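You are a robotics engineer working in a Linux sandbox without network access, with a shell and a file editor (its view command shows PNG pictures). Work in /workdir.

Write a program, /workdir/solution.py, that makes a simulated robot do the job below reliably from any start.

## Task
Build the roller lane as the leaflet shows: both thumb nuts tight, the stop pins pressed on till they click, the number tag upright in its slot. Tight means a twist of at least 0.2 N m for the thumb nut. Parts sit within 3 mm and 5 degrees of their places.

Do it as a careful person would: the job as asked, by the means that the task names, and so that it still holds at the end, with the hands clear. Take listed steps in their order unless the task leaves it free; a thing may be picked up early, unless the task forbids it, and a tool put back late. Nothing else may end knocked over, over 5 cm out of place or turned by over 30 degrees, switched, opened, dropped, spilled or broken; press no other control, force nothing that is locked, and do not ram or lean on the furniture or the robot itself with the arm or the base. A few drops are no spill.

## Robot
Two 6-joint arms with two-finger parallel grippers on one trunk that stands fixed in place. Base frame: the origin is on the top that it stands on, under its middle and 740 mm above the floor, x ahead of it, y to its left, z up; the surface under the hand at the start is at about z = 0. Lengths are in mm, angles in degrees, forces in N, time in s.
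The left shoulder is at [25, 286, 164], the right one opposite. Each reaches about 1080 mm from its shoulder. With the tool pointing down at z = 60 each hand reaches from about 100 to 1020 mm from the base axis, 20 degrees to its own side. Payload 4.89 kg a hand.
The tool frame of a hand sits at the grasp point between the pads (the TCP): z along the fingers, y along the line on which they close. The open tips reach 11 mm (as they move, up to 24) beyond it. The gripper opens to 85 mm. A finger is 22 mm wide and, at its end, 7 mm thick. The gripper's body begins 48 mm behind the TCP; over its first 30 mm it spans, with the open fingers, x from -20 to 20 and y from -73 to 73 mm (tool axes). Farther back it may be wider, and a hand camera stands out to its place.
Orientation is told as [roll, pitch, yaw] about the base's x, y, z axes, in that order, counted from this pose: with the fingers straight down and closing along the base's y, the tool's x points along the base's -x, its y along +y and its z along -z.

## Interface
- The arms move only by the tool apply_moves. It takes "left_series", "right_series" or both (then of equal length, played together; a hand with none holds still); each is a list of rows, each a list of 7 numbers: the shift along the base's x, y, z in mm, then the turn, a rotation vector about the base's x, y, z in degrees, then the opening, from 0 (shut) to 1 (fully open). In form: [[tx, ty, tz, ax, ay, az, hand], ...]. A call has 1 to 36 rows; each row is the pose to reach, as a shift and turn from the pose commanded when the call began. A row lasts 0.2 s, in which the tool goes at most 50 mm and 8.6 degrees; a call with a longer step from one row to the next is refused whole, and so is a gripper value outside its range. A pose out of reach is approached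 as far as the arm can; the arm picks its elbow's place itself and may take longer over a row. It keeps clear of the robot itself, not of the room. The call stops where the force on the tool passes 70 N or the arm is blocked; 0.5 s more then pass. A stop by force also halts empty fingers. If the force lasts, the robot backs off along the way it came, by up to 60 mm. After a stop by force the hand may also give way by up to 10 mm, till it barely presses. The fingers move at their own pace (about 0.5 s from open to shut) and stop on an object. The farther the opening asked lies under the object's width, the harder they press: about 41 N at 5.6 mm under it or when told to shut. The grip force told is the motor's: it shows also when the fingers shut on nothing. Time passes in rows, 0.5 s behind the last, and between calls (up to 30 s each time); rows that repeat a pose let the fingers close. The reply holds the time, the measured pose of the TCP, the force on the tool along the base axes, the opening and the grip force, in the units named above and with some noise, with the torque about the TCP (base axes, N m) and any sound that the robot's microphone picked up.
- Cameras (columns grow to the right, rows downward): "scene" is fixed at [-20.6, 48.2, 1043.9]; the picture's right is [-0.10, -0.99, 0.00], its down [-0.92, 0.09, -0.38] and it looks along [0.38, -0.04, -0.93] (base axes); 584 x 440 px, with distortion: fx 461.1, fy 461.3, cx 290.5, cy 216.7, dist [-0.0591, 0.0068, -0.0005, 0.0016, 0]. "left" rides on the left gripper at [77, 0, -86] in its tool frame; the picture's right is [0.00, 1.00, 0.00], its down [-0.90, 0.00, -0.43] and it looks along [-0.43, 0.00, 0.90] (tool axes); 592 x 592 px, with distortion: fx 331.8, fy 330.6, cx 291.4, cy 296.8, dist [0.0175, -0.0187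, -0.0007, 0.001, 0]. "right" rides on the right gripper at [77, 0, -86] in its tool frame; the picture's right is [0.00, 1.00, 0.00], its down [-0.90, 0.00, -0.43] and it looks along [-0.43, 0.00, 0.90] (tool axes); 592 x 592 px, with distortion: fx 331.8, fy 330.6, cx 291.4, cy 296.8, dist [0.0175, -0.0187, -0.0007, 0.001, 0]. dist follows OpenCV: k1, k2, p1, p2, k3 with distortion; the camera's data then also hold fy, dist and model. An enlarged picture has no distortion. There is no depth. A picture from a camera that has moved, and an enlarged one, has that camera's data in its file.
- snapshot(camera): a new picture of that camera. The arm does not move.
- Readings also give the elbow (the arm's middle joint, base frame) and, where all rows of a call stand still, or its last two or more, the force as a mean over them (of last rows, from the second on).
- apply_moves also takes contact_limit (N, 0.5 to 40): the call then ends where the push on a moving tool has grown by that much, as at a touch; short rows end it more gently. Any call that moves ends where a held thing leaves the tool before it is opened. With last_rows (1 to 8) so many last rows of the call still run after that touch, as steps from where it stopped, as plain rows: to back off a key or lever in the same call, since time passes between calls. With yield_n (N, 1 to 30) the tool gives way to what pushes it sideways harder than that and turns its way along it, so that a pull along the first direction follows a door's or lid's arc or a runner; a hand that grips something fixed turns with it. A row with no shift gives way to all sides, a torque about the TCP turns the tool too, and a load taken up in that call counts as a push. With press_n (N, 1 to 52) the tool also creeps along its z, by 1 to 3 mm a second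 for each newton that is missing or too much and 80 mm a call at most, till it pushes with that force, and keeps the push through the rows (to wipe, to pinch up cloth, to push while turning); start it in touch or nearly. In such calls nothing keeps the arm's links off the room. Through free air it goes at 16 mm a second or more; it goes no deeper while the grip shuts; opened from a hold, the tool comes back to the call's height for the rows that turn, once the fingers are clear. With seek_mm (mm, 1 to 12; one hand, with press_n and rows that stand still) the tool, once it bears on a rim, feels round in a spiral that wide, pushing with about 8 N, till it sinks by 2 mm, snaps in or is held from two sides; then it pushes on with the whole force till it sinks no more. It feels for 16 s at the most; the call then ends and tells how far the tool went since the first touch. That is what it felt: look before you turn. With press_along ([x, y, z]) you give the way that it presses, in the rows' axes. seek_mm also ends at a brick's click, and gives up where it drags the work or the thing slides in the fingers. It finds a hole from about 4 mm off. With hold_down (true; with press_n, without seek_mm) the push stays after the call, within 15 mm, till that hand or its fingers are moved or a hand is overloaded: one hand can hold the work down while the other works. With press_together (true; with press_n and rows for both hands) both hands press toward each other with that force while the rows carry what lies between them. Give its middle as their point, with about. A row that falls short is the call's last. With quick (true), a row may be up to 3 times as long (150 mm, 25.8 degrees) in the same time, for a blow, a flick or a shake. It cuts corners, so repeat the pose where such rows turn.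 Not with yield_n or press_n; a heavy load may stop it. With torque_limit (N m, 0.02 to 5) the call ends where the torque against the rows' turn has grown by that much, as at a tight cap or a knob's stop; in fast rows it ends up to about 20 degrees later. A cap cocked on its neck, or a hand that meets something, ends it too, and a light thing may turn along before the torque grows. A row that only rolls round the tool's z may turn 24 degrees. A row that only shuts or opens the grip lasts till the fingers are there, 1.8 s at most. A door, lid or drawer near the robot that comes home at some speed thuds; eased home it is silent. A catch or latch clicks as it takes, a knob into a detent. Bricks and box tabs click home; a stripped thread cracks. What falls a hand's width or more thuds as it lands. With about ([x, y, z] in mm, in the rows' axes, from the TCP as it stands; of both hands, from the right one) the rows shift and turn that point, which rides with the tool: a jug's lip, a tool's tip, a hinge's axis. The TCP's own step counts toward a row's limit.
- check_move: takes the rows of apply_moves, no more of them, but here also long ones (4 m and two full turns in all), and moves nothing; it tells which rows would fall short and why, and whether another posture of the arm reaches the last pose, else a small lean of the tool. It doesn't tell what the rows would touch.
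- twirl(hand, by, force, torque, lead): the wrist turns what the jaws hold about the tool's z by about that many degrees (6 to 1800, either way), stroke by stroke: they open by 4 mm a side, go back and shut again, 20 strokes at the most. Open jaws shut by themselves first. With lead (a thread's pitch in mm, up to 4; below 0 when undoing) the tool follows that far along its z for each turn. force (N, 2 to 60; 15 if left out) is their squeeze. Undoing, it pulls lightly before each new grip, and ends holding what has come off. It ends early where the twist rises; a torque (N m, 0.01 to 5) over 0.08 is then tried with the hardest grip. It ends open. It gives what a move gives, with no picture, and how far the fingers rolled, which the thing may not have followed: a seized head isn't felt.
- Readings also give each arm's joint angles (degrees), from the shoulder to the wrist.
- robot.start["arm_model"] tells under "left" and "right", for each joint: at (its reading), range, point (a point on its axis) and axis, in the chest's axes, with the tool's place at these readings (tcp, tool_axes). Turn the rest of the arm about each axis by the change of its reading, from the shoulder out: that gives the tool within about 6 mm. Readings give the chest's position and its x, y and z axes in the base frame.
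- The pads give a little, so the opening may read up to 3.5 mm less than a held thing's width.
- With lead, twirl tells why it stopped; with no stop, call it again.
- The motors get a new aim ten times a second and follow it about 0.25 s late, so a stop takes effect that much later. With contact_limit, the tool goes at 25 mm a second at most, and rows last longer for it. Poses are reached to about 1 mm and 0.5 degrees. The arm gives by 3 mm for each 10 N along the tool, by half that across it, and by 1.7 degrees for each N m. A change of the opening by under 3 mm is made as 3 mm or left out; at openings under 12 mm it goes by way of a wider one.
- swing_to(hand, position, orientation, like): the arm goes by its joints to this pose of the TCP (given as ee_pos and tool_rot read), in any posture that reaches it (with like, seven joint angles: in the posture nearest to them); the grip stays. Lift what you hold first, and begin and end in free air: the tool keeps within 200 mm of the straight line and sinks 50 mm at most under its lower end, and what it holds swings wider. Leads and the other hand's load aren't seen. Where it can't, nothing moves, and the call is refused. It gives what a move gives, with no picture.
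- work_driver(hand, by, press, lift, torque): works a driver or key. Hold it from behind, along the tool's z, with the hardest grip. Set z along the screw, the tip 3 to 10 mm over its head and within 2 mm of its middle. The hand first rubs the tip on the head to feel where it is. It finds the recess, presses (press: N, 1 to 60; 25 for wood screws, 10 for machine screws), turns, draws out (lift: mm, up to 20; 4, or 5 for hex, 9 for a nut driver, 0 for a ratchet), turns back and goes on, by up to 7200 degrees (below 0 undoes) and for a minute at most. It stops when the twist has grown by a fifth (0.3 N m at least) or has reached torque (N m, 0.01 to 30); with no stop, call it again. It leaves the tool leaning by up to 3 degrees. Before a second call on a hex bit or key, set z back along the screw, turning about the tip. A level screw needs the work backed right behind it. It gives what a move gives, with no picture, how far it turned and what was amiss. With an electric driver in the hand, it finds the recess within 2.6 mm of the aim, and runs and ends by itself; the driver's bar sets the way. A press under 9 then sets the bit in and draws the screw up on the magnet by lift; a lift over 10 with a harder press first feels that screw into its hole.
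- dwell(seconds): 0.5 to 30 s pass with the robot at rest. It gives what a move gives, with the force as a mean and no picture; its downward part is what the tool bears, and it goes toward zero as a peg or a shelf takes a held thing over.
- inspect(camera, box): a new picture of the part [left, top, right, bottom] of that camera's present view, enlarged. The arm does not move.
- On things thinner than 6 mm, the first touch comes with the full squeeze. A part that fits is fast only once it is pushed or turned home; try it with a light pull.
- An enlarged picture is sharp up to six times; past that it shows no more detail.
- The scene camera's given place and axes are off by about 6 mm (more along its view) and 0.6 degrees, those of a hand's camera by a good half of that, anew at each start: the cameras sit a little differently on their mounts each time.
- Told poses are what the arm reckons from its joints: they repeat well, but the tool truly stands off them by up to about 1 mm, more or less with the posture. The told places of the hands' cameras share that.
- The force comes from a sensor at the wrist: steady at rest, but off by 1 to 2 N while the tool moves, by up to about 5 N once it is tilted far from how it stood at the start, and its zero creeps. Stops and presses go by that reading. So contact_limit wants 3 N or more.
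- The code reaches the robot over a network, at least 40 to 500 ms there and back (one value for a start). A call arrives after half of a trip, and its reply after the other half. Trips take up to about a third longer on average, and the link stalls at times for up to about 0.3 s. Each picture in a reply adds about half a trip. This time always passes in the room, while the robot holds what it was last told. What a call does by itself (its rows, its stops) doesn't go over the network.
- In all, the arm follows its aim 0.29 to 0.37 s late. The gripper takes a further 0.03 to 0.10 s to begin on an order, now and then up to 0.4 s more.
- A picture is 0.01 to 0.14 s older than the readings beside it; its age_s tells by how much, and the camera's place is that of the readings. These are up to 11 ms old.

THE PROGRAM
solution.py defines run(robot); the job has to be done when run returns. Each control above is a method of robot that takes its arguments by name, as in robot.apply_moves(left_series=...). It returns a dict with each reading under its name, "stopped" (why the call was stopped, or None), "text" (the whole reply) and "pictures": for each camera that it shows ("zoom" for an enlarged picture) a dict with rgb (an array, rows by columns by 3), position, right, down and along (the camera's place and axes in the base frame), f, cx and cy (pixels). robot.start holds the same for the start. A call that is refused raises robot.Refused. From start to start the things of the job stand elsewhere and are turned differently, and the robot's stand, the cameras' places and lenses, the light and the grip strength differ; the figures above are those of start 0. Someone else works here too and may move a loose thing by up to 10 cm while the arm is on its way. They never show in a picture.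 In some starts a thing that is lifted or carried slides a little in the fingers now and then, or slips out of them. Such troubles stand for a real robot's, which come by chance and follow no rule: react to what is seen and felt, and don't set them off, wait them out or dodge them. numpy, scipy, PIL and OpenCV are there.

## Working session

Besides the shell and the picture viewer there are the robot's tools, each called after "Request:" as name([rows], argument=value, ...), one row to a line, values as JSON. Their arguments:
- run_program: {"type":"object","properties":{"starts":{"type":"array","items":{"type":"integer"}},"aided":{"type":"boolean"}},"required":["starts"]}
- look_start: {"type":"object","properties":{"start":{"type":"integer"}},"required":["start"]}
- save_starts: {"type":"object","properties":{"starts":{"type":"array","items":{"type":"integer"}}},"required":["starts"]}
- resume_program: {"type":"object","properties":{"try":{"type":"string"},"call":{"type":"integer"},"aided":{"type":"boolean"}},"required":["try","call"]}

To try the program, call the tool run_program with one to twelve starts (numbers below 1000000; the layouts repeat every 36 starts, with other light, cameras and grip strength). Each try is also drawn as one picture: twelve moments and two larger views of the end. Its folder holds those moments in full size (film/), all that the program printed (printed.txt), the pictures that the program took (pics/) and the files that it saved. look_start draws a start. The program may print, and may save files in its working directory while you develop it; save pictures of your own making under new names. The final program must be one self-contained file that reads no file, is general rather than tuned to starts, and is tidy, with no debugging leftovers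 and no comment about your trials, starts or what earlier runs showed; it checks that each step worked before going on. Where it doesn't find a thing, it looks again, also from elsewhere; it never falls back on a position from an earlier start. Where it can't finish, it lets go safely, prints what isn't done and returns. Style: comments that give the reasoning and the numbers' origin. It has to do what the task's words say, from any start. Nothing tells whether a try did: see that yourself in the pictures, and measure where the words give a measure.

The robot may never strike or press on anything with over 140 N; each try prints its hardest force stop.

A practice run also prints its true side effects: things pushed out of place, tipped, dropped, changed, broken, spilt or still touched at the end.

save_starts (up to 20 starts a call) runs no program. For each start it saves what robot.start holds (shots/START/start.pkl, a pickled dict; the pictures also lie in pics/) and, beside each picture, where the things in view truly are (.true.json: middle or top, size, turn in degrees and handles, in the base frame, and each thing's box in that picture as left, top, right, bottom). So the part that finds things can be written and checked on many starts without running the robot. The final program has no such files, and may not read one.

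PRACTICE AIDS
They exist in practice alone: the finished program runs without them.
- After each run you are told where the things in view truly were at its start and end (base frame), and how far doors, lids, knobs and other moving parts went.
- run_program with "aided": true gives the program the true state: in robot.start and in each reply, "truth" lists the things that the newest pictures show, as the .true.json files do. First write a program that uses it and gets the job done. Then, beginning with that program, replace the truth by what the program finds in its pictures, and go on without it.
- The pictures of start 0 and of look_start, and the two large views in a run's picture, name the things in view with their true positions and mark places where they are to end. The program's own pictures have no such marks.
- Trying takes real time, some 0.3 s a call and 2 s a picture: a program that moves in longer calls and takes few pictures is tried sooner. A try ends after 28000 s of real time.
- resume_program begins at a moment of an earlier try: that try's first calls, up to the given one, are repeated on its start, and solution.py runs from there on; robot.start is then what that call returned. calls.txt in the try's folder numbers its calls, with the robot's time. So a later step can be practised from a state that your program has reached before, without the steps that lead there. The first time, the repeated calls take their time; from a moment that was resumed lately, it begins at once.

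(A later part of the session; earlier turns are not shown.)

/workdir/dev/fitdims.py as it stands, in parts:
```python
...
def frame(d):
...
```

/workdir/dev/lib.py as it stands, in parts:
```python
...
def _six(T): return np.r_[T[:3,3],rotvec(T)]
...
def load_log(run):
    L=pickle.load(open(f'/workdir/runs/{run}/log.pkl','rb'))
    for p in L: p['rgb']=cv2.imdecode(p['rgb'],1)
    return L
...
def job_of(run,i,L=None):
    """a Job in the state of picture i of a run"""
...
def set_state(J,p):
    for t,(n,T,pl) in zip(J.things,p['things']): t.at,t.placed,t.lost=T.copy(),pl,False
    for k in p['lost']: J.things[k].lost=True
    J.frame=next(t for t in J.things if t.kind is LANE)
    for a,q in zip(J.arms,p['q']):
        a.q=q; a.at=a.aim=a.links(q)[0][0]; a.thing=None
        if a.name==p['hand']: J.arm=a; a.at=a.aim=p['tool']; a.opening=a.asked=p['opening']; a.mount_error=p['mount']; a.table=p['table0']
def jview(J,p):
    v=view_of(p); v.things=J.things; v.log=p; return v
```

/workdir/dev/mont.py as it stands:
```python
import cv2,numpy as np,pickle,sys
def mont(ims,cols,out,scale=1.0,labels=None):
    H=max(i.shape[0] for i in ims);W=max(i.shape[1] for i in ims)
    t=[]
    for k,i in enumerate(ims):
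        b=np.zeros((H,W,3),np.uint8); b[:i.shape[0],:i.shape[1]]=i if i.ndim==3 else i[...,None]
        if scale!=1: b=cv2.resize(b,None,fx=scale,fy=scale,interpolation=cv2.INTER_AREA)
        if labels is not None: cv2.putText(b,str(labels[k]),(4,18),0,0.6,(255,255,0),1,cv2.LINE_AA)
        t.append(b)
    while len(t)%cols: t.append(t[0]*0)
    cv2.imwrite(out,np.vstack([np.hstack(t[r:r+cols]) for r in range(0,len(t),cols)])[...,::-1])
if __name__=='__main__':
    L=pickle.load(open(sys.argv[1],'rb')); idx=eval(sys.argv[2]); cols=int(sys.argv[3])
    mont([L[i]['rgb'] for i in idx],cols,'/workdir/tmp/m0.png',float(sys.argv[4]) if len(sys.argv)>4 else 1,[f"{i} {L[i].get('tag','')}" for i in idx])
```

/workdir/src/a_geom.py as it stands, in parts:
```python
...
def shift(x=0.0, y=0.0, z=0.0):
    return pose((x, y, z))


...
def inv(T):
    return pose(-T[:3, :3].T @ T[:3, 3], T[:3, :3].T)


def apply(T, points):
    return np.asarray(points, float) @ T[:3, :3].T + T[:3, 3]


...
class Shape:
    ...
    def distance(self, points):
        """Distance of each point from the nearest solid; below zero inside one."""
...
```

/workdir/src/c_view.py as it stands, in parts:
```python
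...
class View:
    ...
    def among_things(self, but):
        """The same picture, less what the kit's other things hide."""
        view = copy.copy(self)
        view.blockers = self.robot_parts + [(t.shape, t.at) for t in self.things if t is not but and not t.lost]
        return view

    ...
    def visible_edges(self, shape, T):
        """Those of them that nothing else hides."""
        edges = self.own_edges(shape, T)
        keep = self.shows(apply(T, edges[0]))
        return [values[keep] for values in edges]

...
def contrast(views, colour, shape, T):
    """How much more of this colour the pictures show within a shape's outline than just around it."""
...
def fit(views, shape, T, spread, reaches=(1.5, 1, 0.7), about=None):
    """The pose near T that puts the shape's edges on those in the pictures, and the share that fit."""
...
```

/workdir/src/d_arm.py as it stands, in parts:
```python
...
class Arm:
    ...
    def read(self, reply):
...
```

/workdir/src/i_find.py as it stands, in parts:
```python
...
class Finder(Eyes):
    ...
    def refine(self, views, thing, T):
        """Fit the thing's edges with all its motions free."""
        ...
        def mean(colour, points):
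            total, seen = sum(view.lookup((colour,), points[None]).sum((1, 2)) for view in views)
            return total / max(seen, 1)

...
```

```bash
cd /workdir && cat src/c_view.py src/h_eyes.py
```

```text
# ----------------------------------------------------------------------------------------------
# Pictures, and fitting a shape's edges to them.
# ----------------------------------------------------------------------------------------------

EDGE = 0.12  # slope of a just usable edge, about three times that of the cameras' grain


class View:
    """One picture. `told` is the camera's pose as the robot tells it, `at` the corrected one."""

    def __init__(self, picture, mount_error=np.eye(4), table=0.0, robot_parts=(), mat=None, things=()):
        self.rgb = np.ascontiguousarray(picture["rgb"])
        axes = np.array([picture["right"], picture["down"], picture["along"]], float).T
        self.told = pose(picture["position"] - table * EZ, Rotation.from_matrix(axes).as_matrix())
        self.at = self.told @ mount_error
        self.focal = np.array([picture["f"], picture.get("fy", picture["f"])], float)
        self.middle = np.array([picture["cx"], picture["cy"]], float)
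        self.dist = np.array(picture.get("dist", np.zeros(5)), float)
        self.size = np.array(self.rgb.shape[1::-1])
        self.blockers = self.robot_parts = list(robot_parts)  # (shape, pose) of what may stand in front
        self.things = things  # the kit
        self.mat = mat  # the mat's colour in this camera
        self._slopes, self._colours, self._clear = {}, None, None

    @property
    def eye(self):
        return self.at[:3, 3]

    def among_things(self, but):
        """The same picture, less what the kit's other things hide."""
        view = copy.copy(self)
        view.blockers = self.robot_parts + [(t.shape, t.at) for t in self.things if t is not but and not t.lost]
        return view

    def lens(self, q):
        """Pixels of points given in the camera's axes."""
        depth = np.maximum(q[..., 2], 1e-3)
        x, y = np.clip(q[..., 0] / depth, -1.6, 1.6), np.clip(q[..., 1] / depth, -1.6, 1.6)
        k1, k2, p1, p2, k3 = self.dist
        r = x * x + y * y
        g = 1 + r * (k1 + r * (k2 + r * k3))
        return np.stack([x * g + 2 * p1 * x * y + p2 * (r + 2 * x * x),
                         y * g + p1 * (r + 2 * y * y) + 2 * p2 * x * y], -1) * self.focal + self.middle

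    def project(self, points):
        return self.lens(apply(inv(self.at), points))

    def rays(self, pixels):
        K = np.array([[self.focal[0], 0, self.middle[0]], [0, self.focal[1], self.middle[1]], [0, 0, 1]])
        xy = cv2.undistortPoints(np.asarray(pixels, float).reshape(-1, 1, 2), K, self.dist).reshape(-1, 2)
        return np.c_[xy, np.ones(len(xy))] @ self.at[:3, :3].T

    def on_level(self, pixels, z):
        rays = self.rays(pixels)
        return self.eye + rays * ((z - self.eye[2]) / np.minimum(rays[:, 2], -1e-3))[:, None]

    def shows(self, points, border=4):
        """Which points lie in the picture with no known thing in front of them."""
        q = apply(inv(self.at), points)
        pixels = self.lens(q)
        seen = (q[:, 2] > 30) & (pixels > border).all(1) & (pixels < self.size - 1 - border).all(1)
        seen[seen] = ~self.behind(self.blockers, points[seen])
        return seen

    def behind(self, solids, points):
        hidden = np.zeros(len(points), bool)
        for shape, T in solids:
            back = inv(T)
            hidden[~hidden] = shape.hides(apply(back, points[~hidden]), apply(back, self.eye), 0.5)
        return hidden

    def slopes(self, blur):
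        """Colour slopes along the columns and rows. The root evens out dark and bright edges."""
        if blur not in self._slopes:
            soft = cv2.GaussianBlur(np.sqrt(self.rgb.astype(np.float32)), (0, 0), blur)
            scale = blur / 8  # a step then gives the same slope at any blur
            self._slopes[blur] = (cv2.Sobel(soft, -1, 1, 0, scale=scale), cv2.Sobel(soft, -1, 0, 1, scale=scale))
        return self._slopes[blur]

    def edge_strength(self, pixels, normals, blur):
        """How strong an edge across the normals is at these pixels (rows by columns by 2)."""
        at = pixels.astype(np.float32)
        gx, gy = (cv2.remap(g, at[..., 0], at[..., 1], cv2.INTER_LINEAR) for g in self.slopes(blur))
        nx, ny = normals[..., :1], normals[..., 1:]
        return np.maximum(norm(gx * nx + gy * ny) - norm(gx * ny - gy * nx), 0)

    def own_edges(self, shape, T):
        """The shape's edge points that face the camera (own axes), their pixels and the edges' normals there."""
        eye = apply(inv(T), self.eye)
        points, tangents = shape.edges(eye)
        keep = ~shape.hides(points, eye, -0.2) & (norm(np.cross(tangents, unit(eye - points))) > 0.25)  # not end on
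        points, tangents = points[keep], tangents[keep]
        pixels = self.project(apply(T, points))
        along = unit(self.project(apply(T, points + 0.1 * tangents)) - pixels)
        return points, pixels, along[:, ::-1] * (1, -1)

    def visible_edges(self, shape, T):
        """Those of them that nothing else hides."""
        edges = self.own_edges(shape, T)
        keep = self.shows(apply(T, edges[0]))
        return [values[keep] for values in edges]

    def match(self, shape, T, reach):
        """For each visible edge point, the best edge in the picture within reach (mm) across it."""
        points, pixels, normals = self.visible_edges(shape, T)
        if len(points) == 0:
            return points, pixels, normals, np.zeros(0), np.ones(0)
        per_mm = self.focal[0] / apply(inv(self.at) @ T, points)[:, 2]
        span = np.maximum(reach * per_mm, 1.5)
        steps = np.arange(-np.ceil(span.max()) - 1, np.ceil(span.max()) + 2)
        blur = 1.0 if span.mean() < 10 else 1.6
        strength = self.edge_strength(pixels[:, None] + steps[:, None] * normals[:, None], normals[:, None], blur)
        left, mid, right = strength[:, :-2], strength[:, 1:-1], strength[:, 2:]
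        off = np.abs(steps[1:-1]) / span[:, None]
        merit = np.where((mid >= left) & (mid > right) & (off <= 1), mid / (mid + EDGE) * (1 - 0.6 * off), 0)
        rows, best = np.arange(len(points)), merit.argmax(1)
        a, b, c = left[rows, best], mid[rows, best], right[rows, best]
        peak = steps[1:-1][best] + np.clip(0.5 * (a - c) / np.minimum(a - 2 * b + c, -1e-6), -0.5, 0.5)
        weight = np.where(merit[rows, best] > 0, b * b / (b * b + EDGE * EDGE), 0)
        return points, pixels + peak[:, None] * normals, normals, weight, per_mm

    def misses(self, match, T):
        """How far (mm) the matched edges lie from those of the shape at pose T."""
        points, pixels, normals, _, per_mm = match
        return ((self.project(apply(T, points)) - pixels) * normals).sum(1) / per_mm

    def colours(self):
        """For each colour of the kit, how well each pixel fits it, from 0 to 1.

        Logarithms less those of the mat cancel the light and the camera's cast. In `green` the mat
        then lies at 0, greys near -0.14, blue at -0.33, red at -0.45 and yellow at 0.3; in `red`
        greys lie at 0.3, orange at 0.7 and red at 1.1."""
        if self._colours is None:
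            r, g, b = cv2.split(log_colours(self.rgb) - self.mat)
            green, red = g - 0.3 * r - 0.7 * b, r - g
            mat = ramp(abs(green - 0.01), 0.11, 0.07) * ramp(red, 0.24, 0.16) * ramp(abs(g + 0.2), 0.6, 0.5)
            grey = (1 - mat) * ramp(green, 0.1, 0.05) * ramp(red, 0.6, 0.5)
            self._colours = {
                "mat": mat, "solid": 1 - mat, "light": g,
                "black": grey * ramp(g, -0.05, -0.25) * ramp(b, 0.1, -0.1),
                "white": grey * ramp(g, -0.05, 0.2) * ramp(green, -0.32, -0.26),
                "yellow": ramp(green, 0.07, 0.15) * ramp(red, 0.05, 0.15),
                "orange": ramp(red, 0.42, 0.55) * ramp(green, -0.34, -0.26) * ramp(green, 0.14, 0.06),
                "red": ramp(red, 0.5, 0.7) * ramp(green, -0.2, -0.3),
                "blue": ramp(green, -0.2, -0.27) * ramp(red, 0.5, 0.35) * ramp(b, -0.3, -0.1)}
        return self._colours

    def lookup(self, colours, points):
        """These colours' shares at points (rows by columns by 3), and whether the robot lets them be seen."""
        if self._clear is None:
            pixels = np.stack(np.meshgrid(*(np.arange(2.0, n, 4) for n in self.size)), -1)
            clear = ~self.behind(self.robot_parts, self.on_level(pixels.reshape(-1, 2), 0)).reshape(pixels.shape[:2])
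            self._clear = cv2.resize(cv2.erode(clear.astype(np.float32), None), tuple(self.size))
        at = self.project(points).astype(np.float32)
        seen = cv2.remap(self._clear, at, None, cv2.INTER_LINEAR)
        return np.array([cv2.remap(self.colours()[c], at, None, cv2.INTER_LINEAR) * seen for c in colours] + [seen])


def ramp(x, zero, one):
    return np.clip((x - zero) / (one - zero), 0, 1)


def log_colours(rgb):
    return np.log(cv2.GaussianBlur(rgb.astype(np.float32), (0, 0), 0.8) + 5)


def mat_colour(views):
    """The mat is the greenest third of what these overviews show above the fingers."""
    pixels = np.vstack([log_colours(v.rgb)[:v.size[1] // 2:4, ::4].reshape(-1, 3) for v in views])
    green = pixels @ (-0.3, 1, -0.7)
    return np.median(pixels[green > np.percentile(green, 70)], 0)


def share(views, colour, shape, T):
    """The share of this colour where the pictures show the core of a shape."""
    points = apply(T, shape.core)
    pixels = [view.project(points[view.shows(points)]).round().astype(int) for view in views]
    found = np.concatenate([view.colours()[colour][p[:, 1], p[:, 0]] for view, p in zip(views, pixels)])
    return found.sum() / max(len(found), 10)


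def coloured(views, kind, T):
    """Whether the colour is right, where it tells anything: a holder shows its contents, and a
    standing tag's faces take on the colour of the mat."""
    return kind.holds or kind is TAG or share(views, kind.colour, kind.shape, T) > 0.4


def contrast(views, colour, shape, T):
    """How much more of this colour the pictures show within a shape's outline than just around it."""
    found = []
    for view in views:
        if view.shows(apply(T, shape.core)).mean() > 0.3:
            outline = cv2.convexHull(view.project(apply(T, shape.points)).round().astype(np.int32))
            inside = cv2.fillConvexPoly(np.zeros(view.rgb.shape[:2], np.uint8), outline, 1)
            around = cv2.dilate(inside, None, iterations=8) - cv2.dilate(inside, None, iterations=2)
            found.append(cv2.mean(view.colours()[colour], inside)[0] - cv2.mean(view.colours()[colour], around)[0])
    return sum(found) / max(len(found), 2)


def search(views, shape, T, spans, steps, about=None):
    """The pose, on a grid of small motions from T, at which the shape's edges are strongest.

    The motions count in the axes, and turn round the origin, of the pose `about`, else of T."""
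    about = T if about is None else about
    grid = np.array(list(itertools.product(*(np.arange(-s, s + 1e-6, d) for s, d in zip(spans, steps)))))
    turns = Rotation.from_rotvec(np.radians(grid[:, 3:])).as_matrix()
    score, count = np.zeros(len(grid)), 1
    for view in views:
        points, _, normals = view.visible_edges(shape, T)
        every = len(points) // 200 + 1
        points, normals = apply(inv(about) @ T, points[::every]), normals[::every]
        if len(points):
            moved = apply(about, np.einsum("nij,kj->nki", turns, points) + grid[:, None, :3])
            blur = np.clip(round(0.6 * max(steps[:3]) * view.focal[0] / norm(view.eye - T[:3, 3])), 1, 4)
            strength = view.edge_strength(view.project(moved), normals[None], blur)
            score += (strength / (strength + 2 * EDGE)).sum(1)
            count += len(points)
    # Of two poses that fit about as well, the nearer one wins.
    score *= (1 - 0.1 * (np.abs(grid) / np.maximum(spans, 1e-6)).max(1)) / count
    return about @ nudge(grid[score.argmax()]) @ inv(about) @ T, score.max()


def settle(misses, weights, guess, spread, scale):
    """Robust least squares for values that are expected within their spread of zero."""
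    spread = np.array(spread, float)
    for _ in range(3):
        miss = misses(guess)
        slopes = np.array([(misses(guess + 0.01 * e) - miss) / 0.01 if s else 0 * miss
                           for e, s in zip(np.eye(len(guess)), spread)]).T * spread
        # Edge errors come in runs, so all points together count as 20 that are good to 0.25 mm.
        w = weights / (1 + (miss / scale) ** 2) * 20 / 0.25 ** 2 / max(weights.sum(), 20)
        normal = slopes.T @ (w[:, None] * slopes) + np.eye(len(guess))
        guess = guess - spread * np.linalg.solve(normal, slopes.T @ (w * miss) + guess / np.maximum(spread, 1e-9))
    return guess


def fit(views, shape, T, spread, reaches=(1.5, 1, 0.7), about=None):
    """The pose near T that puts the shape's edges on those in the pictures, and the share that fit."""
    about = T if about is None else about
    local, six = inv(about) @ T, np.zeros(6)
    for reach in reaches:
        matches = [view.match(shape, about @ nudge(six) @ local, reach) for view in views]
        weights = np.concatenate([m[3] for m in matches])

        def misses(six):
            return np.concatenate([view.misses(m, about @ nudge(six) @ local) for view, m in zip(views, matches)])

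        if len(weights) < 12:
            return T, 0.0
        six = settle(misses, weights, six, spread, reach / 3)
    allowed = np.maximum(0.5, 0.8 / np.concatenate([m[4] for m in matches]))
    return about @ nudge(six) @ local, float(np.mean(weights * (np.abs(misses(six)) < allowed)))


def spot(views, colour, size, level, near, radius, taken=(), on_mat=True):
    """Patches of this colour and size, seen from above: (score, x, y, yaw), the best first.

    A patch scores by its colour inside, times the mat (or any other colour) in a band around it.
    Its middle may not lie on one of the taken things."""
    cell = max(2.0, round(np.sqrt(min(size)) / 2))
    half = np.array(size) / 2
    reach = norm(half) + 18
    xs = np.arange(max(near[0] - radius, -40) - reach, min(near[0] + radius, 720) + reach, cell)
    ys = np.arange(near[1] - radius - reach, near[1] + radius + reach, cell)
    points = np.stack(np.meshgrid(xs, ys, [level], indexing="ij"), -1)[:, :, 0]
    inner, mat, seen = sum(view.lookup((colour, "mat"), points) for view in views)
    inner, outer, seen = (m / np.maximum(seen, 1) for m in (inner, mat if on_mat else seen - inner, seen))
    steps = np.arange(-round(reach / cell), round(reach / cell) + 1) * cell
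    offsets = np.stack(np.meshgrid(steps, steps, indexing="ij"), -1)
    best, best_yaw = np.zeros(seen.shape), np.zeros(seen.shape)
    for yaw in [0] if size[0] == size[1] else np.arange(0, 180, min(10, 900 / max(size))):
        local = offsets @ rot((0, 0, yaw))[:2, :2]
        out = norm(local) - half[0] if size[0] == size[1] else (np.abs(local) - half).max(-1)
        score = 1.0
        for image, zone in ((inner, out < 0), (outer, (out > 4) & (out < 14))):
            kernel = zone.astype(np.float32) / zone.sum()
            # What no view shows counts neither way, as long as it is a small part.
            score = score * cv2.filter2D(image, -1, kernel) / np.maximum(cv2.filter2D(seen, -1, kernel), 0.7)
        best_yaw[score > best] = yaw
        best = np.maximum(best, score)
    best[norm(points[..., :2] - near[:2]) > radius] = 0
    while best.max() > 0.1:
        i, j = np.unravel_index(best.argmax(), best.shape)
        if not any(thing.covers(points[i, j]) for thing in taken):
            yield best[i, j], xs[i], ys[j], best_yaw[i, j]
        local = (points[..., :2] - (xs[i], ys[j])) @ rot((0, 0, best_yaw[i, j]))[:2, :2]
        best[(np.abs(local) < half + min(*half, 15)).all(-1)] = 0


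# ----------------------------------------------------------------------------------------------
# Finding and measuring things with the hands' cameras.
# ----------------------------------------------------------------------------------------------

# Overviews from 500 mm up, as the camera's x and y and the tool's yaw and pitch. Each shows the
# half of the table below it that the gripper doesn't hide; the second set fills in from other sides.
OVERVIEWS = [{"left": [(330, -100, -90, 25), (330, 200, -90, 25), (410, 330, 0, 22), (380, 250, 90, 25)],
              "right": [(340, -400, -90, 25), (340, -330, 90, 25), (330, 30, 90, 25)]},
             {"left": [(450, 100, 0, 22), (300, 100, 180, 22), (330, 380, -90, 25)],
              "right": [(410, -330, 0, 22), (450, -100, 0, 22), (300, -330, 180, 22)]}]

MID_TABLE = np.array([300.0, -200.0])  # the middle of the part of the table that the arms reach
EDGES_FIT = 0.35  # of a part that is there, half or more of the edges fit; of an empty place, a quarter


def patches(views, kind, near, radius, taken, count, least):
    """Poses on the table at which the colour and the size are those of this kind of thing."""
    found = spot(views, kind.colour, kind.size, kind.level, near, radius, taken)
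    return [flat(x, y, 0, yaw) for score, x, y, yaw in itertools.islice(found, count) if score > least]


def find_trough(views, kind, near, radius, taken):
    """The frame or the tray in overviews: (1, pose), or (0, None) if it isn't there."""
    if kind is LANE:  # its origin lies 27.5 mm off its middle, and it may point either way
        guesses = [T @ turn(z=angle) @ shift(27.5)
                   for T in patches(views, kind, near, radius, taken, 3, 0.4) for angle in (0, 180)]
    else:
        guesses = patches(views, kind, near, radius, taken, 1, 0.6)
    if not guesses:
        return 0, None
    T, _ = max((search(views, kind.shape, T, (12, 12, 0, 0, 0, 3), (3, 3, 1, 1, 1, 1)) for T in guesses),
               key=lambda found: found[1])
    return 1, fit(views, kind.shape, T, (5, 5, 0, 0, 0, 2), (4, 3, 2))[0]


def level_at(thing, T):
    """Axes at the middle of a thing at pose T: upright, and along its own x or y, whichever lies flatter."""
    return flat(*apply(T, thing.shape.middle), yaw_of(T if abs(T[2, 0]) < 0.7 else T @ turn(z=90)))


class Eyes:
    def __init__(self, robot):
        self.robot = robot
        self.arms = [Arm(robot, "left"), Arm(robot, "right")]
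        self.room = Room(self.arms)
        self.things = self.room.things
        self.frame = None
        self.arm = self.arms[1]  # the one at work; the other is parked

    def travel(self, arm, goal):
        """Through free air to a tool pose or a posture."""
        q = goal if goal.ndim == 1 else arm.joints(goal)[0]
        way = None if np.isnan(q).any() else self.room.route(arm, q)
        if way is None:
            raise Trouble(f"no free way for the {arm.name} arm")
        if not arm.swing(way):
            raise Trouble(f"the {arm.name} arm didn't arrive ({arm.stopped or 'a row fell short'})")

    def park(self, arm):
        if np.abs(arm.q - arm.parked)[:5].max() > 3:
            self.travel(arm, np.r_[arm.parked[:5], arm.q[5]])

    def switch_to(self, arm):
        self.park(next(a for a in self.arms if a is not arm))
        self.arm = arm

    def look(self, arm):
        if arm.thing:
            arm.thing.at = arm.at @ arm.held
        picture = self.robot.snapshot(camera=arm.name)["pictures"][arm.name]
        blockers = [(hand_shape(arm.opening), arm.at)]
        blockers += [rod_shape(*rod) for rod in POST + [rod for a in self.arms for rod in a.links(a.q)[1]]]
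        return View(picture, arm.mount_error, arm.table, blockers, arm.mat, self.things)

    def overviews(self, places):
        views = []
        for arm in self.arms:
            self.switch_to(arm)
            own = []
            for x, y, yaw, pitch in places[arm.name]:
                axes = tool_axes(yaw, pitch)
                try:
                    self.travel(arm, pose((x, y, 500) - axes @ arm.camera[:3, 3], axes))
                except Trouble:
                    continue
                own.append(self.look(arm))
            if own and arm.mat is None:
                arm.mat = mat_colour(own)
            for view in own:
                view.mat = arm.mat
            views += own
        return views

    def survey(self):
        for arm in self.arms:
            arm.go(raised(arm.at, max(440 - arm.at[2, 3], 0)), opening=0)
        views = []
        for places in OVERVIEWS:
            views += self.overviews(places)
            missing = self.find_kit(views)
            if not missing:
                self.room.map_out(views)
                return
        raise Trouble("not found: " + ", ".join(missing))

    def find_kit(self, views):
        """Find all things of the kit in overviews; returns the names of those that aren't there."""
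        self.things.clear()
        for kind in (ROLLER_TRAY, LANE):
            found, T = find_trough(views, kind, MID_TABLE, 700, self.things)
            if not found:
                return [kind.name]
            self.things.append(Thing(kind, T))
        tray, self.frame = self.things
        missing = []
        for kind, count in ((HOLDER, 1), (READER, 1), (RAIL, 2), (BAR, 1), (NUT, 2), (PIN, 2)):
            found = patches(views, kind, self.frame.middle, 650, self.things, count, 0.35)
            self.things += [Thing(kind, T) for T in found]
            missing += [kind.name] * (count - len(found))
        if not missing:
            self.fill(next(t for t in self.things if t.kind is HOLDER), [(TAG, *seats_in(HOLDER, TAG))])
            slots = seats_in(ROLLER_TRAY, ROLLER)
            darkest = np.argmax([share(views, "black", BRAKE.shape, tray.at @ slot) for slot in slots])
            self.fill(tray, [(BRAKE if k == darkest else ROLLER, slot) for k, slot in enumerate(slots)])
        return missing

    def fill(self, carrier, contents):
        for kind, place in contents:
            self.things.append(Thing(kind, carrier.at @ place))
            self.things[-1].carrier = carrier

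    def shift_with_contents(self, carrier, T):
        for thing in self.things:
            if thing.carrier is carrier:
                thing.at = T @ inv(carrier.at) @ thing.at
        carrier.at = T

    def around(self, arm, target, distance, count):
        """Postures, turned far from each other, that show the target well clear of the fingers."""
        sight = arm.camera[:3, :3] @ unit(np.array([0, -0.3, 1]))  # a third of the way up from the middle
        axes = np.array([tool_axes(yaw, pitch) for pitch in (-10, 10, 30) for yaw in range(0, 360, 15)])
        postures = arm.joints([pose(target - Q @ (arm.camera[:3, 3] + distance * sight), Q) for Q in axes])
        free = np.flatnonzero(~np.isnan(postures).any(1))
        if len(free):
            free = free[(self.room.clearance(arm, postures[free], arm.asked, arm.load) > (12, 30, 30)).all(1)]
        postures, axes = postures[free], axes[free].reshape(-1, 9)
        chosen = [np.argmin(norm(postures - arm.q))] if len(free) else []
        while len(chosen) < min(count, len(free)):
            chosen.append(np.argmax(np.min([norm(axes - axes[k]) for k in chosen], 0)))
        return sorted(postures[chosen], key=lambda q: q[5])

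    def look_around(self, target, distance, count):
        """Pictures of the target from different sides, from farther off where the room is tight."""
        for farther in (0, 60, 120):
            postures = self.around(self.arm, target, distance + farther, count)
            if len(postures) == count:
                break
        views = []
        for q in postures:
            try:
                self.travel(self.arm, q)
            except Trouble:
                continue
            views.append(self.look(self.arm))
        return views

    def calibrate(self):
        """The camera sits some mm off its told place. That shifts the frame differently in pictures
        from different sides, so five of them give both the camera's true place and the frame's."""
        views, matches = [], []
        for view in self.look_around(apply(self.frame.at, (-30, 0, 30)), 270, 5):
            view = view.among_things(but=self.frame)
            T, _ = search([view], FRAME, self.frame.at, (15, 15, 20, 0, 0, 2), (3, 3, 4, 1, 1, 1))
            T, quality = fit([view], FRAME, T, (4, 4, 6, 0.5, 0.5, 1), (3, 2, 1.2, 0.8))
            if quality > EDGES_FIT:
                views.append(view)
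                matches.append(view.match(FRAME, T, 1.0))
        if len(views) < 3:
            self.frame.lost = True
            raise Trouble("the frame isn't where it was")

        def misses(values):
            for view in views:
                view.at = view.told @ nudge(values[:6])
            return np.concatenate([v.misses(m, self.frame.at @ nudge(values[6:])) for v, m in zip(views, matches)])

        values = np.zeros(12)
        for reach in (30, 10, 3, 2, 1.5, 1):
            weights = np.concatenate([m[3] for m in matches])
            values = settle(misses, weights, values, (4, 4, 8, 0.5, 0.5, 0.5, 8, 8, 1, 0.15, 0.15, 2), reach / 3)
            misses(values)
            if reach < 10:
                matches = [view.match(FRAME, self.frame.at @ nudge(values[6:]), reach / 2) for view in views]
        T = self.frame.at @ nudge(values[6:])
        self.arm.calibrate(nudge(values[:6]), T[2, 3])
        self.shift_with_contents(self.frame, flat(*T[:2, 3], 0, yaw_of(T)))

    def measure(self, view, thing, T, span, spin):
        """The pose of a thing that rests near T, by its edges, and the share of them that fit."""
        spin = 0 if thing.kind.round and abs(T[2, 2]) > 0.9 else spin
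        views = [view.among_things(but=thing)]
        guesses = T, search(views, thing.shape, T, (span, span, 0, 0, 0, spin), np.ones(6), level_at(thing, T))[0]
        return max((fit(views, thing.shape, G, (2, 2, 0.5, 0, 0, spin / 2), about=level_at(thing, G)) for G in guesses),
                   key=lambda found: found[1])

    def recognise(self, view, thing, T, span, spin):
        """Take the thing to rest near T if both its edges and its colour are there."""
        T, quality = self.measure(view, thing, T, span, spin)
        if quality < EDGES_FIT or not coloured([view.among_things(but=thing)], thing.kind, T):
            return False
        self.shift_with_contents(thing, T)
        return True

    def locate(self, view, thing):
        """Measure a thing where it should be, after what it sits in."""
        if thing.carrier:
            self.locate(view, thing.carrier)
        if self.recognise(view, thing, thing.at, *((5, 2) if thing.carrier or thing.examined else (12, 6))):
            return
        if not thing.examined:  # several pictures are surer than one
            thing.lost = True
            raise Trouble(f"the {thing.kind.name} isn't where it was")

    def locate_frame(self, view):
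        T, quality = self.measure(view, self.frame, flat(*self.frame.at[:2, 3], 0, yaw_of(self.frame.at)), 4, 1)
        if quality < EDGES_FIT:
            self.frame.lost = True
            raise Trouble("the frame isn't where it was")
        self.shift_with_contents(self.frame, T)

    def in_hand(self, view, thing):
        """Measure the held thing. It mostly sits as it lay, give or take some mm along its length;
        only a clearly better fit shows that it has slid down or swivelled between the pads."""
        arm, shape = self.arm, thing.shape
        pads = arm.at @ shift(z=tip_depth(arm.opening) - 7)
        lengthwise = pose(pads[:3, 3], np.c_[unit(np.cross(pads[:3, 1], EZ)), pads[:3, 1], EZ])
        lengthwise[:3, 2] = np.cross(lengthwise[:3, 0], lengthwise[:3, 1])
        best = (arm.at @ arm.held, -1.0)
        for spans, step, spread in (((6, 2, 0, 0, 0, 0), 0.5, (1, 1, 0.3, 0.1, 0.3, 0.3)),
                                    ((8, 0, 8, 0, 14, 0), 1, (1.5, 1, 1.5, 0.1, 2, 0.3)),
                                    ((shape.high[1], 0, 0, 0, 0, 0), 1, (1, 1, 1, 0.1, 1, 0.3))):
            T, _ = search([view], shape, best[0], spans, np.full(6, step), lengthwise)
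            found = fit([view], shape, T, spread, about=lengthwise)
            if found[1] > best[1] + 0.1:
                best = found
        if best[1] < EDGES_FIT:
            raise Trouble("it doesn't show in the fingers as it should")
        thing.at = best[0]
        arm.held = inv(arm.at) @ thing.at
```

```bash
cd /workdir && cat dev/lib.py dev/hooks.py dev/tail.py dev/x4.py dev/nt.sh dev/ov3.py; cat runs/029_start7/notes.txt | tail -50
```

```text
import pickle,sys,time,glob,json,os
for f in sorted(glob.glob('/workdir/src/[a-y]_*.py')): exec(compile(open(f).read(),f,'exec'))
sys.path.insert(0,'/workdir/dev')
from mont import mont
class Fake:
    def __init__(s,n): s.start=pickle.load(open(f'/workdir/shots/{n}/start.pkl','rb'))
def truth_of(s):
    """all true things of a layout, merged from the saved shots and aided surveys"""
    out=[]
    def add(ts):
        for t in ts:
            if not any(o['name']==t['name'] and norm(np.array(o['centre'])-t['centre'])<6 for o in out): out.append(t)
    for f in glob.glob(f'/workdir/shots/{s%36}/pics/*.true.json'): add(json.load(open(f))['things'])
    for f in glob.glob(f'/workdir/runs/01[2-3]_start{s}/log.pkl'):
        for p in pickle.load(open(f,'rb')): add(p['truth'] or [])
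    return out
def survey_views(s,run='012'):
    rb=Fake(s%36); L,R=Arm(rb,'left'),Arm(rb,'right')
    log=pickle.load(open(f'/workdir/runs/{run}_start{s}/log.pkl','rb')); V=[]
    for p in log:
        rods=POST+L.links(p['q'][0])[1]+R.links(p['q'][1])[1]
        v=View(p,robot_parts=[(hand_shape(p['opening']),p['tool'])]+[rod_shape(*r) for r in rods]); v.hand=p['hand']; V.append(v)
    for h in('left','right'):
        m=mat_colour([v for v in V if v.hand==h])
        for v in V:
            if v.hand==h: v.mat=m
    return V
def paint(v):
    c=v.colours(); v.lookup('mat',np.zeros((1,1,3)))
    pal={'mat':(0,120,0),'black':(60,0,60),'white':(255,255,255),'yellow':(255,255,0),'orange':(255,140,0),'red':(255,0,0),'blue':(0,0,255)}
    im=sum(c[k][...,None]*np.array(p) for k,p in pal.items())+np.clip(1-sum(c[k] for k in pal),0,1)[...,None]*128
    return np.where(v._clear[...,None]>.5,np.clip(im,0,255),v.rgb).astype(np.uint8)
def true_room(s):
    rb=Fake(s%36); room=Room([Arm(rb,'left'),Arm(rb,'right')]); T=truth_of(s)
    K={k.name:k for k in (READER,BRAKE,ROLLER,RAIL,NUT,BAR,PIN,TAG)}
    h=np.zeros(GRID.shape[:2]); room.wall=730
    for t in T:
        c=t['centre']; n=t['name']
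        if n=='lane frame': room.frame=Thing(LANE,flat(c[0],c[1],0,t['yaw'])@shift(27.5)); room.things.append(room.frame)
        elif n=='leaflet':
            l=apply(inv(flat(c[0],c[1],0,t['yaw']+90)),GRID); h=np.where((abs(l[...,1])<215)&(l[...,0]>-101),np.minimum(280,(l[...,0]+101)*2.14),0); room.wall=c[0]+125
        elif n in K:
            k=K[n]; z={BRAKE:23.5,ROLLER:23.5,TAG:6}.get(k,0)
            room.things.append(Thing(k,flat(c[0],c[1],z,t['yaw']+(90 if k in(RAIL,TAG) else 0))))
            if k is TAG: room.things.append(Thing(HOLDER,flat(c[0],c[1],0,t['yaw']+90)))
    rs=[t for t in room.things if t.kind in(BRAKE,ROLLER)]
    if len(rs)==6: room.things.append(Thing(ROLLER_TRAY,flat(*np.mean([t.at[:2,3] for t in rs],0),0,yaw_of(rs[0].at))))
    room.set_heights(h); room.table=(GRID[...,0]>-60)&(GRID[...,0]<room.wall)&(abs(GRID[...,1])<620)
    for a in room.arms: a.parked=np.r_[-165,FOLDED,0]
    return room
KINDS={k.name:k for k in (LANE,ROLLER_TRAY,HOLDER,READER,BRAKE,ROLLER,RAIL,NUT,BAR,PIN,TAG)}
def _six(T): return np.r_[T[:3,3],rotvec(T)]
np.set_printoptions(precision=2,suppress=True,linewidth=200)
def load_log(run):
    L=pickle.load(open(f'/workdir/runs/{run}/log.pkl','rb'))
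    for p in L: p['rgb']=cv2.imdecode(p['rgb'],1)
    return L
_A=[Arm(Fake(0),'left'),Arm(Fake(0),'right')]
def view_of(p,without=(),mount=None):
    rods=POST+_A[0].links(p['q'][0])[1]+_A[1].links(p['q'][1])[1]
    v=View(p,p['mount'] if mount is None else mount,p.get('table0',0.0),[(hand_shape(p['opening']),p['tool'])]+[rod_shape(*r) for r in rods],p['mat'])
    v.things=[Thing(KINDS[n],T) for n,T,_ in p['things']]
    return v
def job_of(run,i,L=None):
    """a Job in the state of picture i of a run"""
    L=L or load_log(run); s=int(run.split('start')[1]); J=Job(Fake(s%36)); V=[]
    first=list(itertools.takewhile(lambda p:p['tag']=='overviews',L))
    for p in first:
        v=view_of(p); v.hand=p['hand']; v.things=J.things; V.append(v)
    for a in J.arms:
        a.mat=mat_colour([v for v in V if v.hand==a.name])
        for v in V:
            if v.hand==a.name: v.mat=a.mat
    J.things[:]=[Thing(KINDS[n],T) for n,T,_ in L[len(first)]['things']]
    J.room.map_out(V); J.first=V; set_state(J,L[i]); return J
def set_state(J,p):
    for t,(n,T,pl) in zip(J.things,p['things']): t.at,t.placed,t.lost=T.copy(),pl,False
    for k in p['lost']: J.things[k].lost=True
    J.frame=next(t for t in J.things if t.kind is LANE)
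    for a,q in zip(J.arms,p['q']):
        a.q=q; a.at=a.aim=a.links(q)[0][0]; a.thing=None
        if a.name==p['hand']: J.arm=a; a.at=a.aim=p['tool']; a.opening=a.asked=p['opening']; a.mount_error=p['mount']; a.table=p['table0']
def jview(J,p):
    v=view_of(p); v.things=J.things; v.log=p; return v
_wrap(Eyes,'survey',lambda s,r:([int(a.parked[0]) for a in s.arms],s.room.wall,'cpu %.0f'%(time.process_time()-_T0)))
_wrap(Eyes,'calibrate',lambda s,r:(s.arm.name,_six(s.arm.mount_error),s.arm.table,_err('frame',s.frame.at,FRAME),[round(p['fits'][-1][2],2) for p in _LOG[-5:]]))
_wrap(Eyes,'locate',lambda s,r,v,t:('#%d'%v.log['i'],t.kind.name,_fits(v),_err(t.kind.name,t.at,t.shape)))
_wrap(Eyes,'locate_frame',lambda s,r,v:(_fits(v,2),s.frame.at[:3,3],yaw_of(s.frame.at)))
_wrap(Eyes,'in_hand',lambda s,r,v,t:('#%d'%v.log['i'],_fits(v),_six(s.arm.grip.tool@s.arm.held),_err(t.kind.name,t.at,t.shape)))

_wrap(Job,'choose',lambda s,r,kind,place:('=====',kind.name,r.arm.name,'cost',r.cost,'tilt',round(angle_between((r.start@r.grip.tool)[:3,2],-EZ)),r.stroke or '','' if r.final else 'TABLE %s'%r.end[:3,3]))
_wrap(Job,'lower',lambda s,r,T,*a:('proud',r,'off',(s.arm.at-T)[:2,3],'deg',gap(s.arm.at,T)[1],'touch %.0fN'%s.arm.force[2] if s.arm.stopped else ''))
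_wrap(Job,'pick',lambda s,r,plan:('opening',plan.arm.opening,'grip',s.robot.last[plan.arm.name+'_gripper_force']))
_wrap(Job,'press_on',lambda s,r:(r,s.arm.heard,s.arm.force))
_wrap(Job,'screw_on',lambda s,r,*a:r)
_wrap(Job,'set_down',lambda s,r,end:(end[:3,3],))
_wrap(Job,'put',lambda s,r,place,stroke:('#%d'%_LOG[-1]['i'],[(round(f[2],2),_six(inv(s.frame.at@place)@f[1])[[0,1,2,5]].round(1)) for f in _LOG[-1]['fits'][-2:]]))
_run=run
def run(robot):
    try: _run(_Rb(robot))
    except Exception: _say(traceback.format_exc()); print(traceback.format_exc().strip().split('\n')[-1])
    finally:
        _say('cpu',time.process_time()-_T0)
        for p in _LOG: p['rgb']=cv2.imencode('.jpg',p['rgb'],[cv2.IMWRITE_JPEG_QUALITY,98,cv2.IMWRITE_JPEG_SAMPLING_FACTOR,cv2.IMWRITE_JPEG_SAMPLING_FACTOR_444])[1]
        pickle.dump(_LOG,open('log.pkl','wb'))
_bp=Finder.best_pose
def best_pose(self,views,thing,place):
    t0=time.process_time(); q,T=_bp(self,views,thing,place)
    views[-1].log['exam']=dict(n=len(views),thing=self.things.index(thing),place=place,q=q,T=T,carriers=[t.carrier and self.things.index(t.carrier) for t in self.things])
    tr=[t for v in views for t in (v.log['truth'] or []) if t['name']==thing.kind.name and all(norm(o.middle-t['centre'])>5 for o in self.things if o is not thing)]
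    _note(self,'EXAM #%d'%views[-1].log['i'],thing.kind.name,'q',q,*([] if T is None else [apply(T,thing.shape.middle).round(1),T[2,:3]]),'cpu %.0f'%(time.process_time()-t0),*[(t['centre'],t['tilt'],t['yaw']) for t in tr[:1]])
    return q,T
Finder.best_pose=best_pose
_send=Arm.send
def send(self,poses,opening=None,**limits):
    ok=_send(self,poses,opening,**limits)
    if not ok and not self.stopped and not limits:
        _say('   SHORT call',self.robot.n,self.name,'rows',len(poses),'gap',np.round(gap(self.at,poses[-1]),1),'q',self.q,'goal q',self.joints(poses[-1])[0],self.robot.last['text'].split('chest axes')[1][60:].replace('\n',' | ')[:300])
    return ok
Arm.send=send


# ---- development only ----
import pickle, time, os, traceback
_LOG=[]; _T0=time.process_time(); _TR={}
np.set_printoptions(precision=2,suppress=True,linewidth=200)
def _say(*a):
    open('notes.txt','a').write(' '.join(str(round(float(x),2)) if isinstance(x,(float,np.floating)) else str(x) for x in a)+'\n')
class _Rb:
    def __init__(s,r): s._r=r; s.start=r.start; s.n=0; s.clock=0; s.last=None
    def __getattr__(s,k):
        f=getattr(s._r,k)
        if not callable(f): return f
        if k=='Refused': return f
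        def g(**kw):
            r=f(**kw); s.n+=1; s.last=r; s.clock=r.get('clock',s.clock)
            if r.get('stopped') and k=='apply_moves' and 'changed by as much' not in r['stopped']: _say('   STOP call',s.n,r['stopped'][:90],r['left_ee_pos' if 'left_series' in kw else 'right_ee_pos'])
            if 'seek_mm' in kw: _say('   SEEK call',s.n,[l for l in r['text'].split('\n') if 'felt' in l or 'seek' in l or 'sank' in l or 'touch' in l][:2])
            if 'leant' in r.get('text',''): _say('   LEANT call',s.n,[l for l in r['text'].split('\n') if 'leant' in l])
            if r.get('heard'): _say('   HEARD call',s.n,r['heard'])
            return r
        return g
def _note(self,*a,**k): _say('  [%d %.0fs]'%(self.robot.n,self.robot.clock),*a,*[f'{x}={np.round(v,2) if isinstance(v,(float,np.ndarray,np.floating)) else v}' for x,v in k.items()])
_look=Eyes.look
def look(self,arm,*a,**k):
    v=_look(self,arm,*a,**k); r=self.robot.last
    p=dict(r['pictures'][arm.name]); p.update(hand=arm.name,tool=arm.at,q=[x.q for x in self.arms],opening=arm.opening,truth=r.get('truth'),mount=arm.mount_error,mat=arm.mat,table0=arm.table,
        things=[(t.kind.name,t.at.copy(),t.placed) for t in self.things],lost=[k for k,t in enumerate(self.things) if t.lost],held=[k for k,t in enumerate(self.things) if t is arm.thing],n=self.robot.n,fits=[],tag=traceback.extract_stack()[-2].name)
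    v.log=p; p['i']=len(_LOG); _LOG.append(p); return v
Eyes.look=look
_SH={id(k.shape):k.name for k in (LANE,ROLLER_TRAY,HOLDER,READER,ROLLER,RAIL,NUT,BAR,PIN,TAG)}
_fit=fit
def fit(views,shape,T,*a,**k):
    R,q=_fit(views,shape,T,*a,**k)
    if len(views)==1:
        v=views[0]; v.log['fits'].append((_SH.get(id(shape)),R,q,v.visible_edges(shape,R)[1]))
    return R,q
def _wrap(cls,name,show):
    f=getattr(cls,name)
    def g(self,*a,**k):
        try: r=f(self,*a,**k)
        except Trouble as e: _note(self,name,'TROUBLE',e); raise
        try: o=show(self,r,*a,**k)
        except Exception as e: o=('show failed',repr(e))
        if o is not None: _note(self,name,*o)
        return r
    setattr(cls,name,g)
def _six(T): return np.r_[T[:3,3],rotvec(T)]
def _err(name,T,shape):
    tr=[t for t in (_LOG[-1]['truth'] or []) if t['name'].endswith(name.split()[-1])]
    c=apply(T,(shape.low+shape.high)/2)
    if not tr: return ''
    t=min(tr,key=lambda t:norm(c-t['centre'])); return 'err %s'%(c-t['centre']).round(1)
def _fits(v,n=3): return [round(f[2],2) for f in v.log['fits'][-n:]]
# deliberate drops; the finder works in closed loop
MAXD=1
_R=np.random.default_rng(); _DROP={'left':0}
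DROP_P={READER:.5,BRAKE:.6,ROLLER:.25,RAIL:.4,NUT:.6,BAR:.5,PIN:.6,TAG:.7}
def _drop(self,where):
    arm=self.arm; _note(self,'DROP',arm.thing.kind.name,where); arm.thing.dropped=getattr(arm.thing,'dropped',0)+1
    arm.set_opening(arm.grip.opening+6); arm.set_opening(arm.grip.opening+6); arm.go(raised(arm.aim,40)); arm.set_opening(0)
    arm.thing.at=raised(arm.at,-40)@arm.held; arm.thing.lost=True; arm.thing=None
    raise Trouble('dropped')
def _jit(self,T,mm,deg):
    c=pose(T[:3,3]); return shift(*_R.normal(0,mm,2))@c@turn(*_R.normal(0,deg,3))@inv(c)@T
_pick=Job.pick
def pick(self,plan):
    _pick(self,plan); arm=self.arm; t=arm.thing
    if plan.final and getattr(t,'dropped',0)<MAXD and _R.random()<DROP_P[t.kind]:
        small=t.kind in(NUT,PIN,TAG)
        if _R.random()<(.7 if small else .5):
            T=raised(plan.start@plan.grip.tool,_R.uniform(25,55)); arm.go(_jit(self,T,4,12 if small else 2)); _drop(self,'origin')
        elif plan.final:
            T=plan.end@plan.grip.tool; self.reach(T,lift_for(t.kind,plan.end)+15)
            arm.go(_jit(self,raised(T,t.kind.entry+_R.uniform(8,25)),3,2)); _drop(self,'place')
Job.pick=pick

MAXD=2; ATTEMPTS=16
DROP_P={BAR:0,NUT:1,PIN:1,TAG:1}
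STEPS[:]=[s for s in STEPS if s[0] in DROP_P]
def screw_on(self,stroke): return .3,0
Job.screw_on=screw_on
_ins=Job.insert
def insert(self,place):
    if self.arm.thing.kind is NUT:
        t=self.arm.thing; self.hover(self.frame.at@place); self.set_down(self.planner.spots(self.arm,t,self.arm.grip,t.kind.rests[0])[0][1]); t.placed=True; raise Hopeless('nut ok')
    _ins(self,place)
Job.insert=insert
_step=Job.step
def step(self,kind,place):
    try: _step(self,kind,place)
    except Trouble as e:
        print('STEP',e)
        for t in self.things:
            if t.lost: t.lost=False; t.placed=True
Job.step=step
#!/bin/sh
# nt.sh run pattern [before] [after]
grep -v "locate_frame\|STOP.*sank" runs/$1/notes.txt | sed "s/, 'stopped in row 3 (right hand): /  /; s/, 'stopped in row 3 (left hand): /  /; s/; the commanded pose.*//; s/the \(right\|left\) tool went since the first touch//" | grep -B${3:-3} -A${4:-3} "$2" | cut -c1-210
# ov3.py "[(run,last idx),..]" halfsize_mm scale : crops of the examined views around the truth/found pose, with overlay
exec(open('/workdir/dev/lib.py').read())
ims=[];lab=[];H=float(sys.argv[2]); S=int(sys.argv[3])
for run,i in eval(sys.argv[1]):
    L=load_log(run); p=L[i]; e=p['exam']; k=KINDS[p['things'][e['thing']][0]]; P=L[i-e['n']+1:i+1]
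    tr=[t for x in P for t in (x['truth'] or []) if t['name']==k.name]
    c=np.array(min(tr,key=lambda t:norm(t['centre']-e['place']))['centre']) if tr else e['place']
    for x in P:
        v=view_of(x); u=v.project(c); r=H*v.focal[0]/norm(v.eye-c); sc=S/2/r
        M=np.array([[sc,0,S/2-sc*u[0]],[0,sc,S/2-sc*u[1]]]); im=cv2.warpAffine(x['rgb'],M,(S,S),flags=cv2.INTER_CUBIC)
        im=(np.clip(im/np.percentile(im,99.5),0,1)**0.7*255).astype(np.uint8)
        if e['T'] is not None and len(sys.argv)<5:
            for w in v.visible_edges(k.shape,e['T'])[1]: cv2.circle(im,tuple(int(a) for a in ((M@np.r_[w,1])*16).round()),14,(255,0,255),-1,cv2.LINE_8,4)
        ims.append(im); lab.append(f"{run[-2:]}#{x['i']}")
mont(ims,6,'/workdir/tmp/m0.png',1,lab)
  [595 1341s] choose TROUBLE no grip reaches both the part and its place
  [595 1341s] choose TROUBLE no grip reaches both the part and its place
  [595 1341s] choose TROUBLE no grip reaches both the part and its place
  [595 1341s] choose TROUBLE no grip reaches both the part and its place
  [595 1341s] choose TROUBLE no grip reaches both the part and its place
  [595 1341s] choose TROUBLE no grip reaches both the part and its place
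  [595 1341s] choose TROUBLE no grip reaches both the part and its place
  [595 1341s] choose TROUBLE no grip reaches both the part and its place
  [595 1341s] choose TROUBLE no grip reaches both the part and its place
  [595 1341s] choose TROUBLE no grip reaches both the part and its place
  [595 1341s] choose TROUBLE no grip reaches both the part and its place
  [595 1341s] choose TROUBLE no grip reaches both the part and its place
  [595 1341s] choose TROUBLE no grip reaches both the part and its place
  [595 1341s] choose TROUBLE no grip reaches both the part and its place
  [595 1341s] choose ===== number tag left cost 0.02 tilt 0  
  [598 1352s] locate #137 tag holder [0.38, 0.61] 
  [598 1352s] locate #137 number tag [0.61, 0.88, 0.88] err [ 1.  0. -0.]
  [602 1361s] lower proud -0.48 off [ 0.4  -0.33] deg 0.29 
  [605 1365s] pick opening 3.9 grip 38.3
  [606 1366s] DROP number tag origin
  [620 1388s] EXAM #140 number tag q 0.61 [392.6 384.2  17.3] [ 0.01 -0.01  1.  ] cpu 5 ([391.0, 384.0, 18.0], 0, 30.0)
  [620 1388s] choose ===== number tag left cost 0.05 tilt 0  
  [623 1398s] locate #141 number tag [0.91, 0.91] err [ 1.6  0.4 -0.2]
  [627 1407s] lower proud 0.82 off [ 0.72 -0.24] deg 0.71 
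  [630 1411s] pick opening 3.9 grip 37.2
  [632 1414s] DROP number tag place
  [647 1439s] EXAM #144 number tag q 0.78 [325.3 310.    2.3] [-1.   -0.01 -0.03] cpu 7 ([324.0, 310.0, 2.0], 90, 16.0)
  [647 1439s] choose ===== number tag left cost 2.07 tilt 0  TABLE [400. 400.   2.]
  [650 1453s] locate #145 number tag [0.75, 0.75] err [ 1.1 -0.  -0. ]
  [653 1458s] lower proud 0.72 off [ 0.35 -0.36] deg 0.71 
  [656 1463s] pick opening 40.0 grip 41.7
  [659 1471s] lower proud 0.81 off [ 0.7 -0.1] deg 0.69 touch -1N
  [662 1475s] set_down [400. 400.   2.]
  [662 1475s] choose ===== number tag left cost 2.8 tilt 45  
  [664 1478s] locate #146 number tag [1.0, 1.0] err [ 0.8 -0.5  0.1]
  [667 1483s] lower proud -0.03 off [-0.52 -0.38] deg 0.12 
  [670 1487s] pick opening 40.0 grip 42.1
  [672 1492s] in_hand #147 [0.77, 0.81, 0.82] [-0.42  0.88  0.6  -0.07 -0.03  0.  ] err [0.8 0.9 1.6]
  [672 1492s] locate_frame [0.59, 0.59] [327.4   66.9    0.07] -89.27
  [675 1497s] lower proud 13.67 off [0.07 0.16] deg 0.42 touch -4N
   SEEK call 676 ['the left tool went since the first touch: [0.0, 1.2, -1.1]']
  [680 1521s] locate_frame [0.59, 0.59] [327.42  67.15  -0.07] -89.21
  [680 1521s] put #148 [(0.59, array([194.,   0., -16.,  -0.])), (0.59, array([194.,   0., -16.,  -0.]))]
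  [686 1532s] EXAM #151 number tag q 0.46 [308.8 354.2  16.6] [ 0.39  0.05 -0.92] cpu 6 ([323.0, 261.0, 34.0], 0, 0.0)
  [717 1616s] EXAM #161 number tag q 0.54 [447.6 749.1  12.4] [-0.97  0.26  0.01] cpu 5 ([323.0, 261.0, 34.0], 0, 0.0)
  [726 1643s] EXAM #164 number tag q 0.52 [335.9 478.   15.5] [-0.99 -0.02 -0.16] cpu 4 ([323.0, 261.0, 34.0], 0, 0.0)
  [734 1667s] EXAM #167 number tag q 0.31 [ -81.7 -393.3    2.1] [-0.95  0.3  -0.05] cpu 7 ([323.0, 261.0, 34.0], 0, 0.0)
  [741 1688s] EXAM #170 number tag q 0.38 [ 373.  -284.8   25.1] [-0.94  0.3   0.14] cpu 7 ([323.0, 261.0, 34.0], 0, 0.0)
  [749 1715s] EXAM #173 number tag q 0.74 [325.2 261.7  34.1] [-0.04  0.01  1.  ] cpu 6 ([323.0, 261.0, 34.0], 0, 0.0)
cpu 231.54
```

```bash
cd /workdir && python3 dev/ov3.py "[('029_start7',151),('029_start7',173)]" 45 260 && cat > dev/t26.py <<'E'
exec(open('/workdir/dev/lib.py').read())
run='029_start7'; L=load_log(run); p=L[151]; e=p['exam']; J=job_of(run,151,L); set_state(J,p)
for t,c in zip(J.things,e['carriers']): t.carrier=None if c is None else J.things[c]
th=J.things[e['thing']]; P=L[151-e['n']+1:152]
V=[jview(J,x).among_things(but=th) for x in P]
print(e['place'],th.middle,J.frame.at[:3,3],[t.kind.name for t in J.others(th)])
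S=J.frame.at@shift(-194,0,16)
print(apply(S,th.shape.middle))
T,q=J.refine(V,th,S); print(q,_six(inv(S)@T),contrast(V,'solid',th.shape,T))
others=J.others(th)
for X in (S,T):
    sunk=np.any([t.shape.distance(apply(inv(t.at)@X,th.shape.core))<-0.5 for t in others],0); print(sunk.mean())
for v in V: print(len(v.visible_edges(th.shape,S)[0]),fit([v],th.shape,S,(2,2,2,3,3,3))[1])
E
python3 dev/t26.py
```

```text
[324.73 261.13  33.93] [324.73 261.13  33.93] [327.42  67.15  -0.07] ['roller tray', 'frame', 'tag holder', 'tag reader', 'guide rail', 'guide rail', 'stop bar', 'thumb nut', 'thumb nut', 'stop pin', 'stop pin', 'lane roller', 'brake roller', 'lane roller', 'lane roller', 'lane roller', 'lane roller']
[324.73 261.13  33.93]
0.403999520216902 [-1.1   0.66 -7.12 -3.12 -1.99 -0.62] 0.22547831137913996
0.0
0.3333333333333333
51 0.5579339630419896
51 0.45967595339365025
51 0.4212254139476145
```

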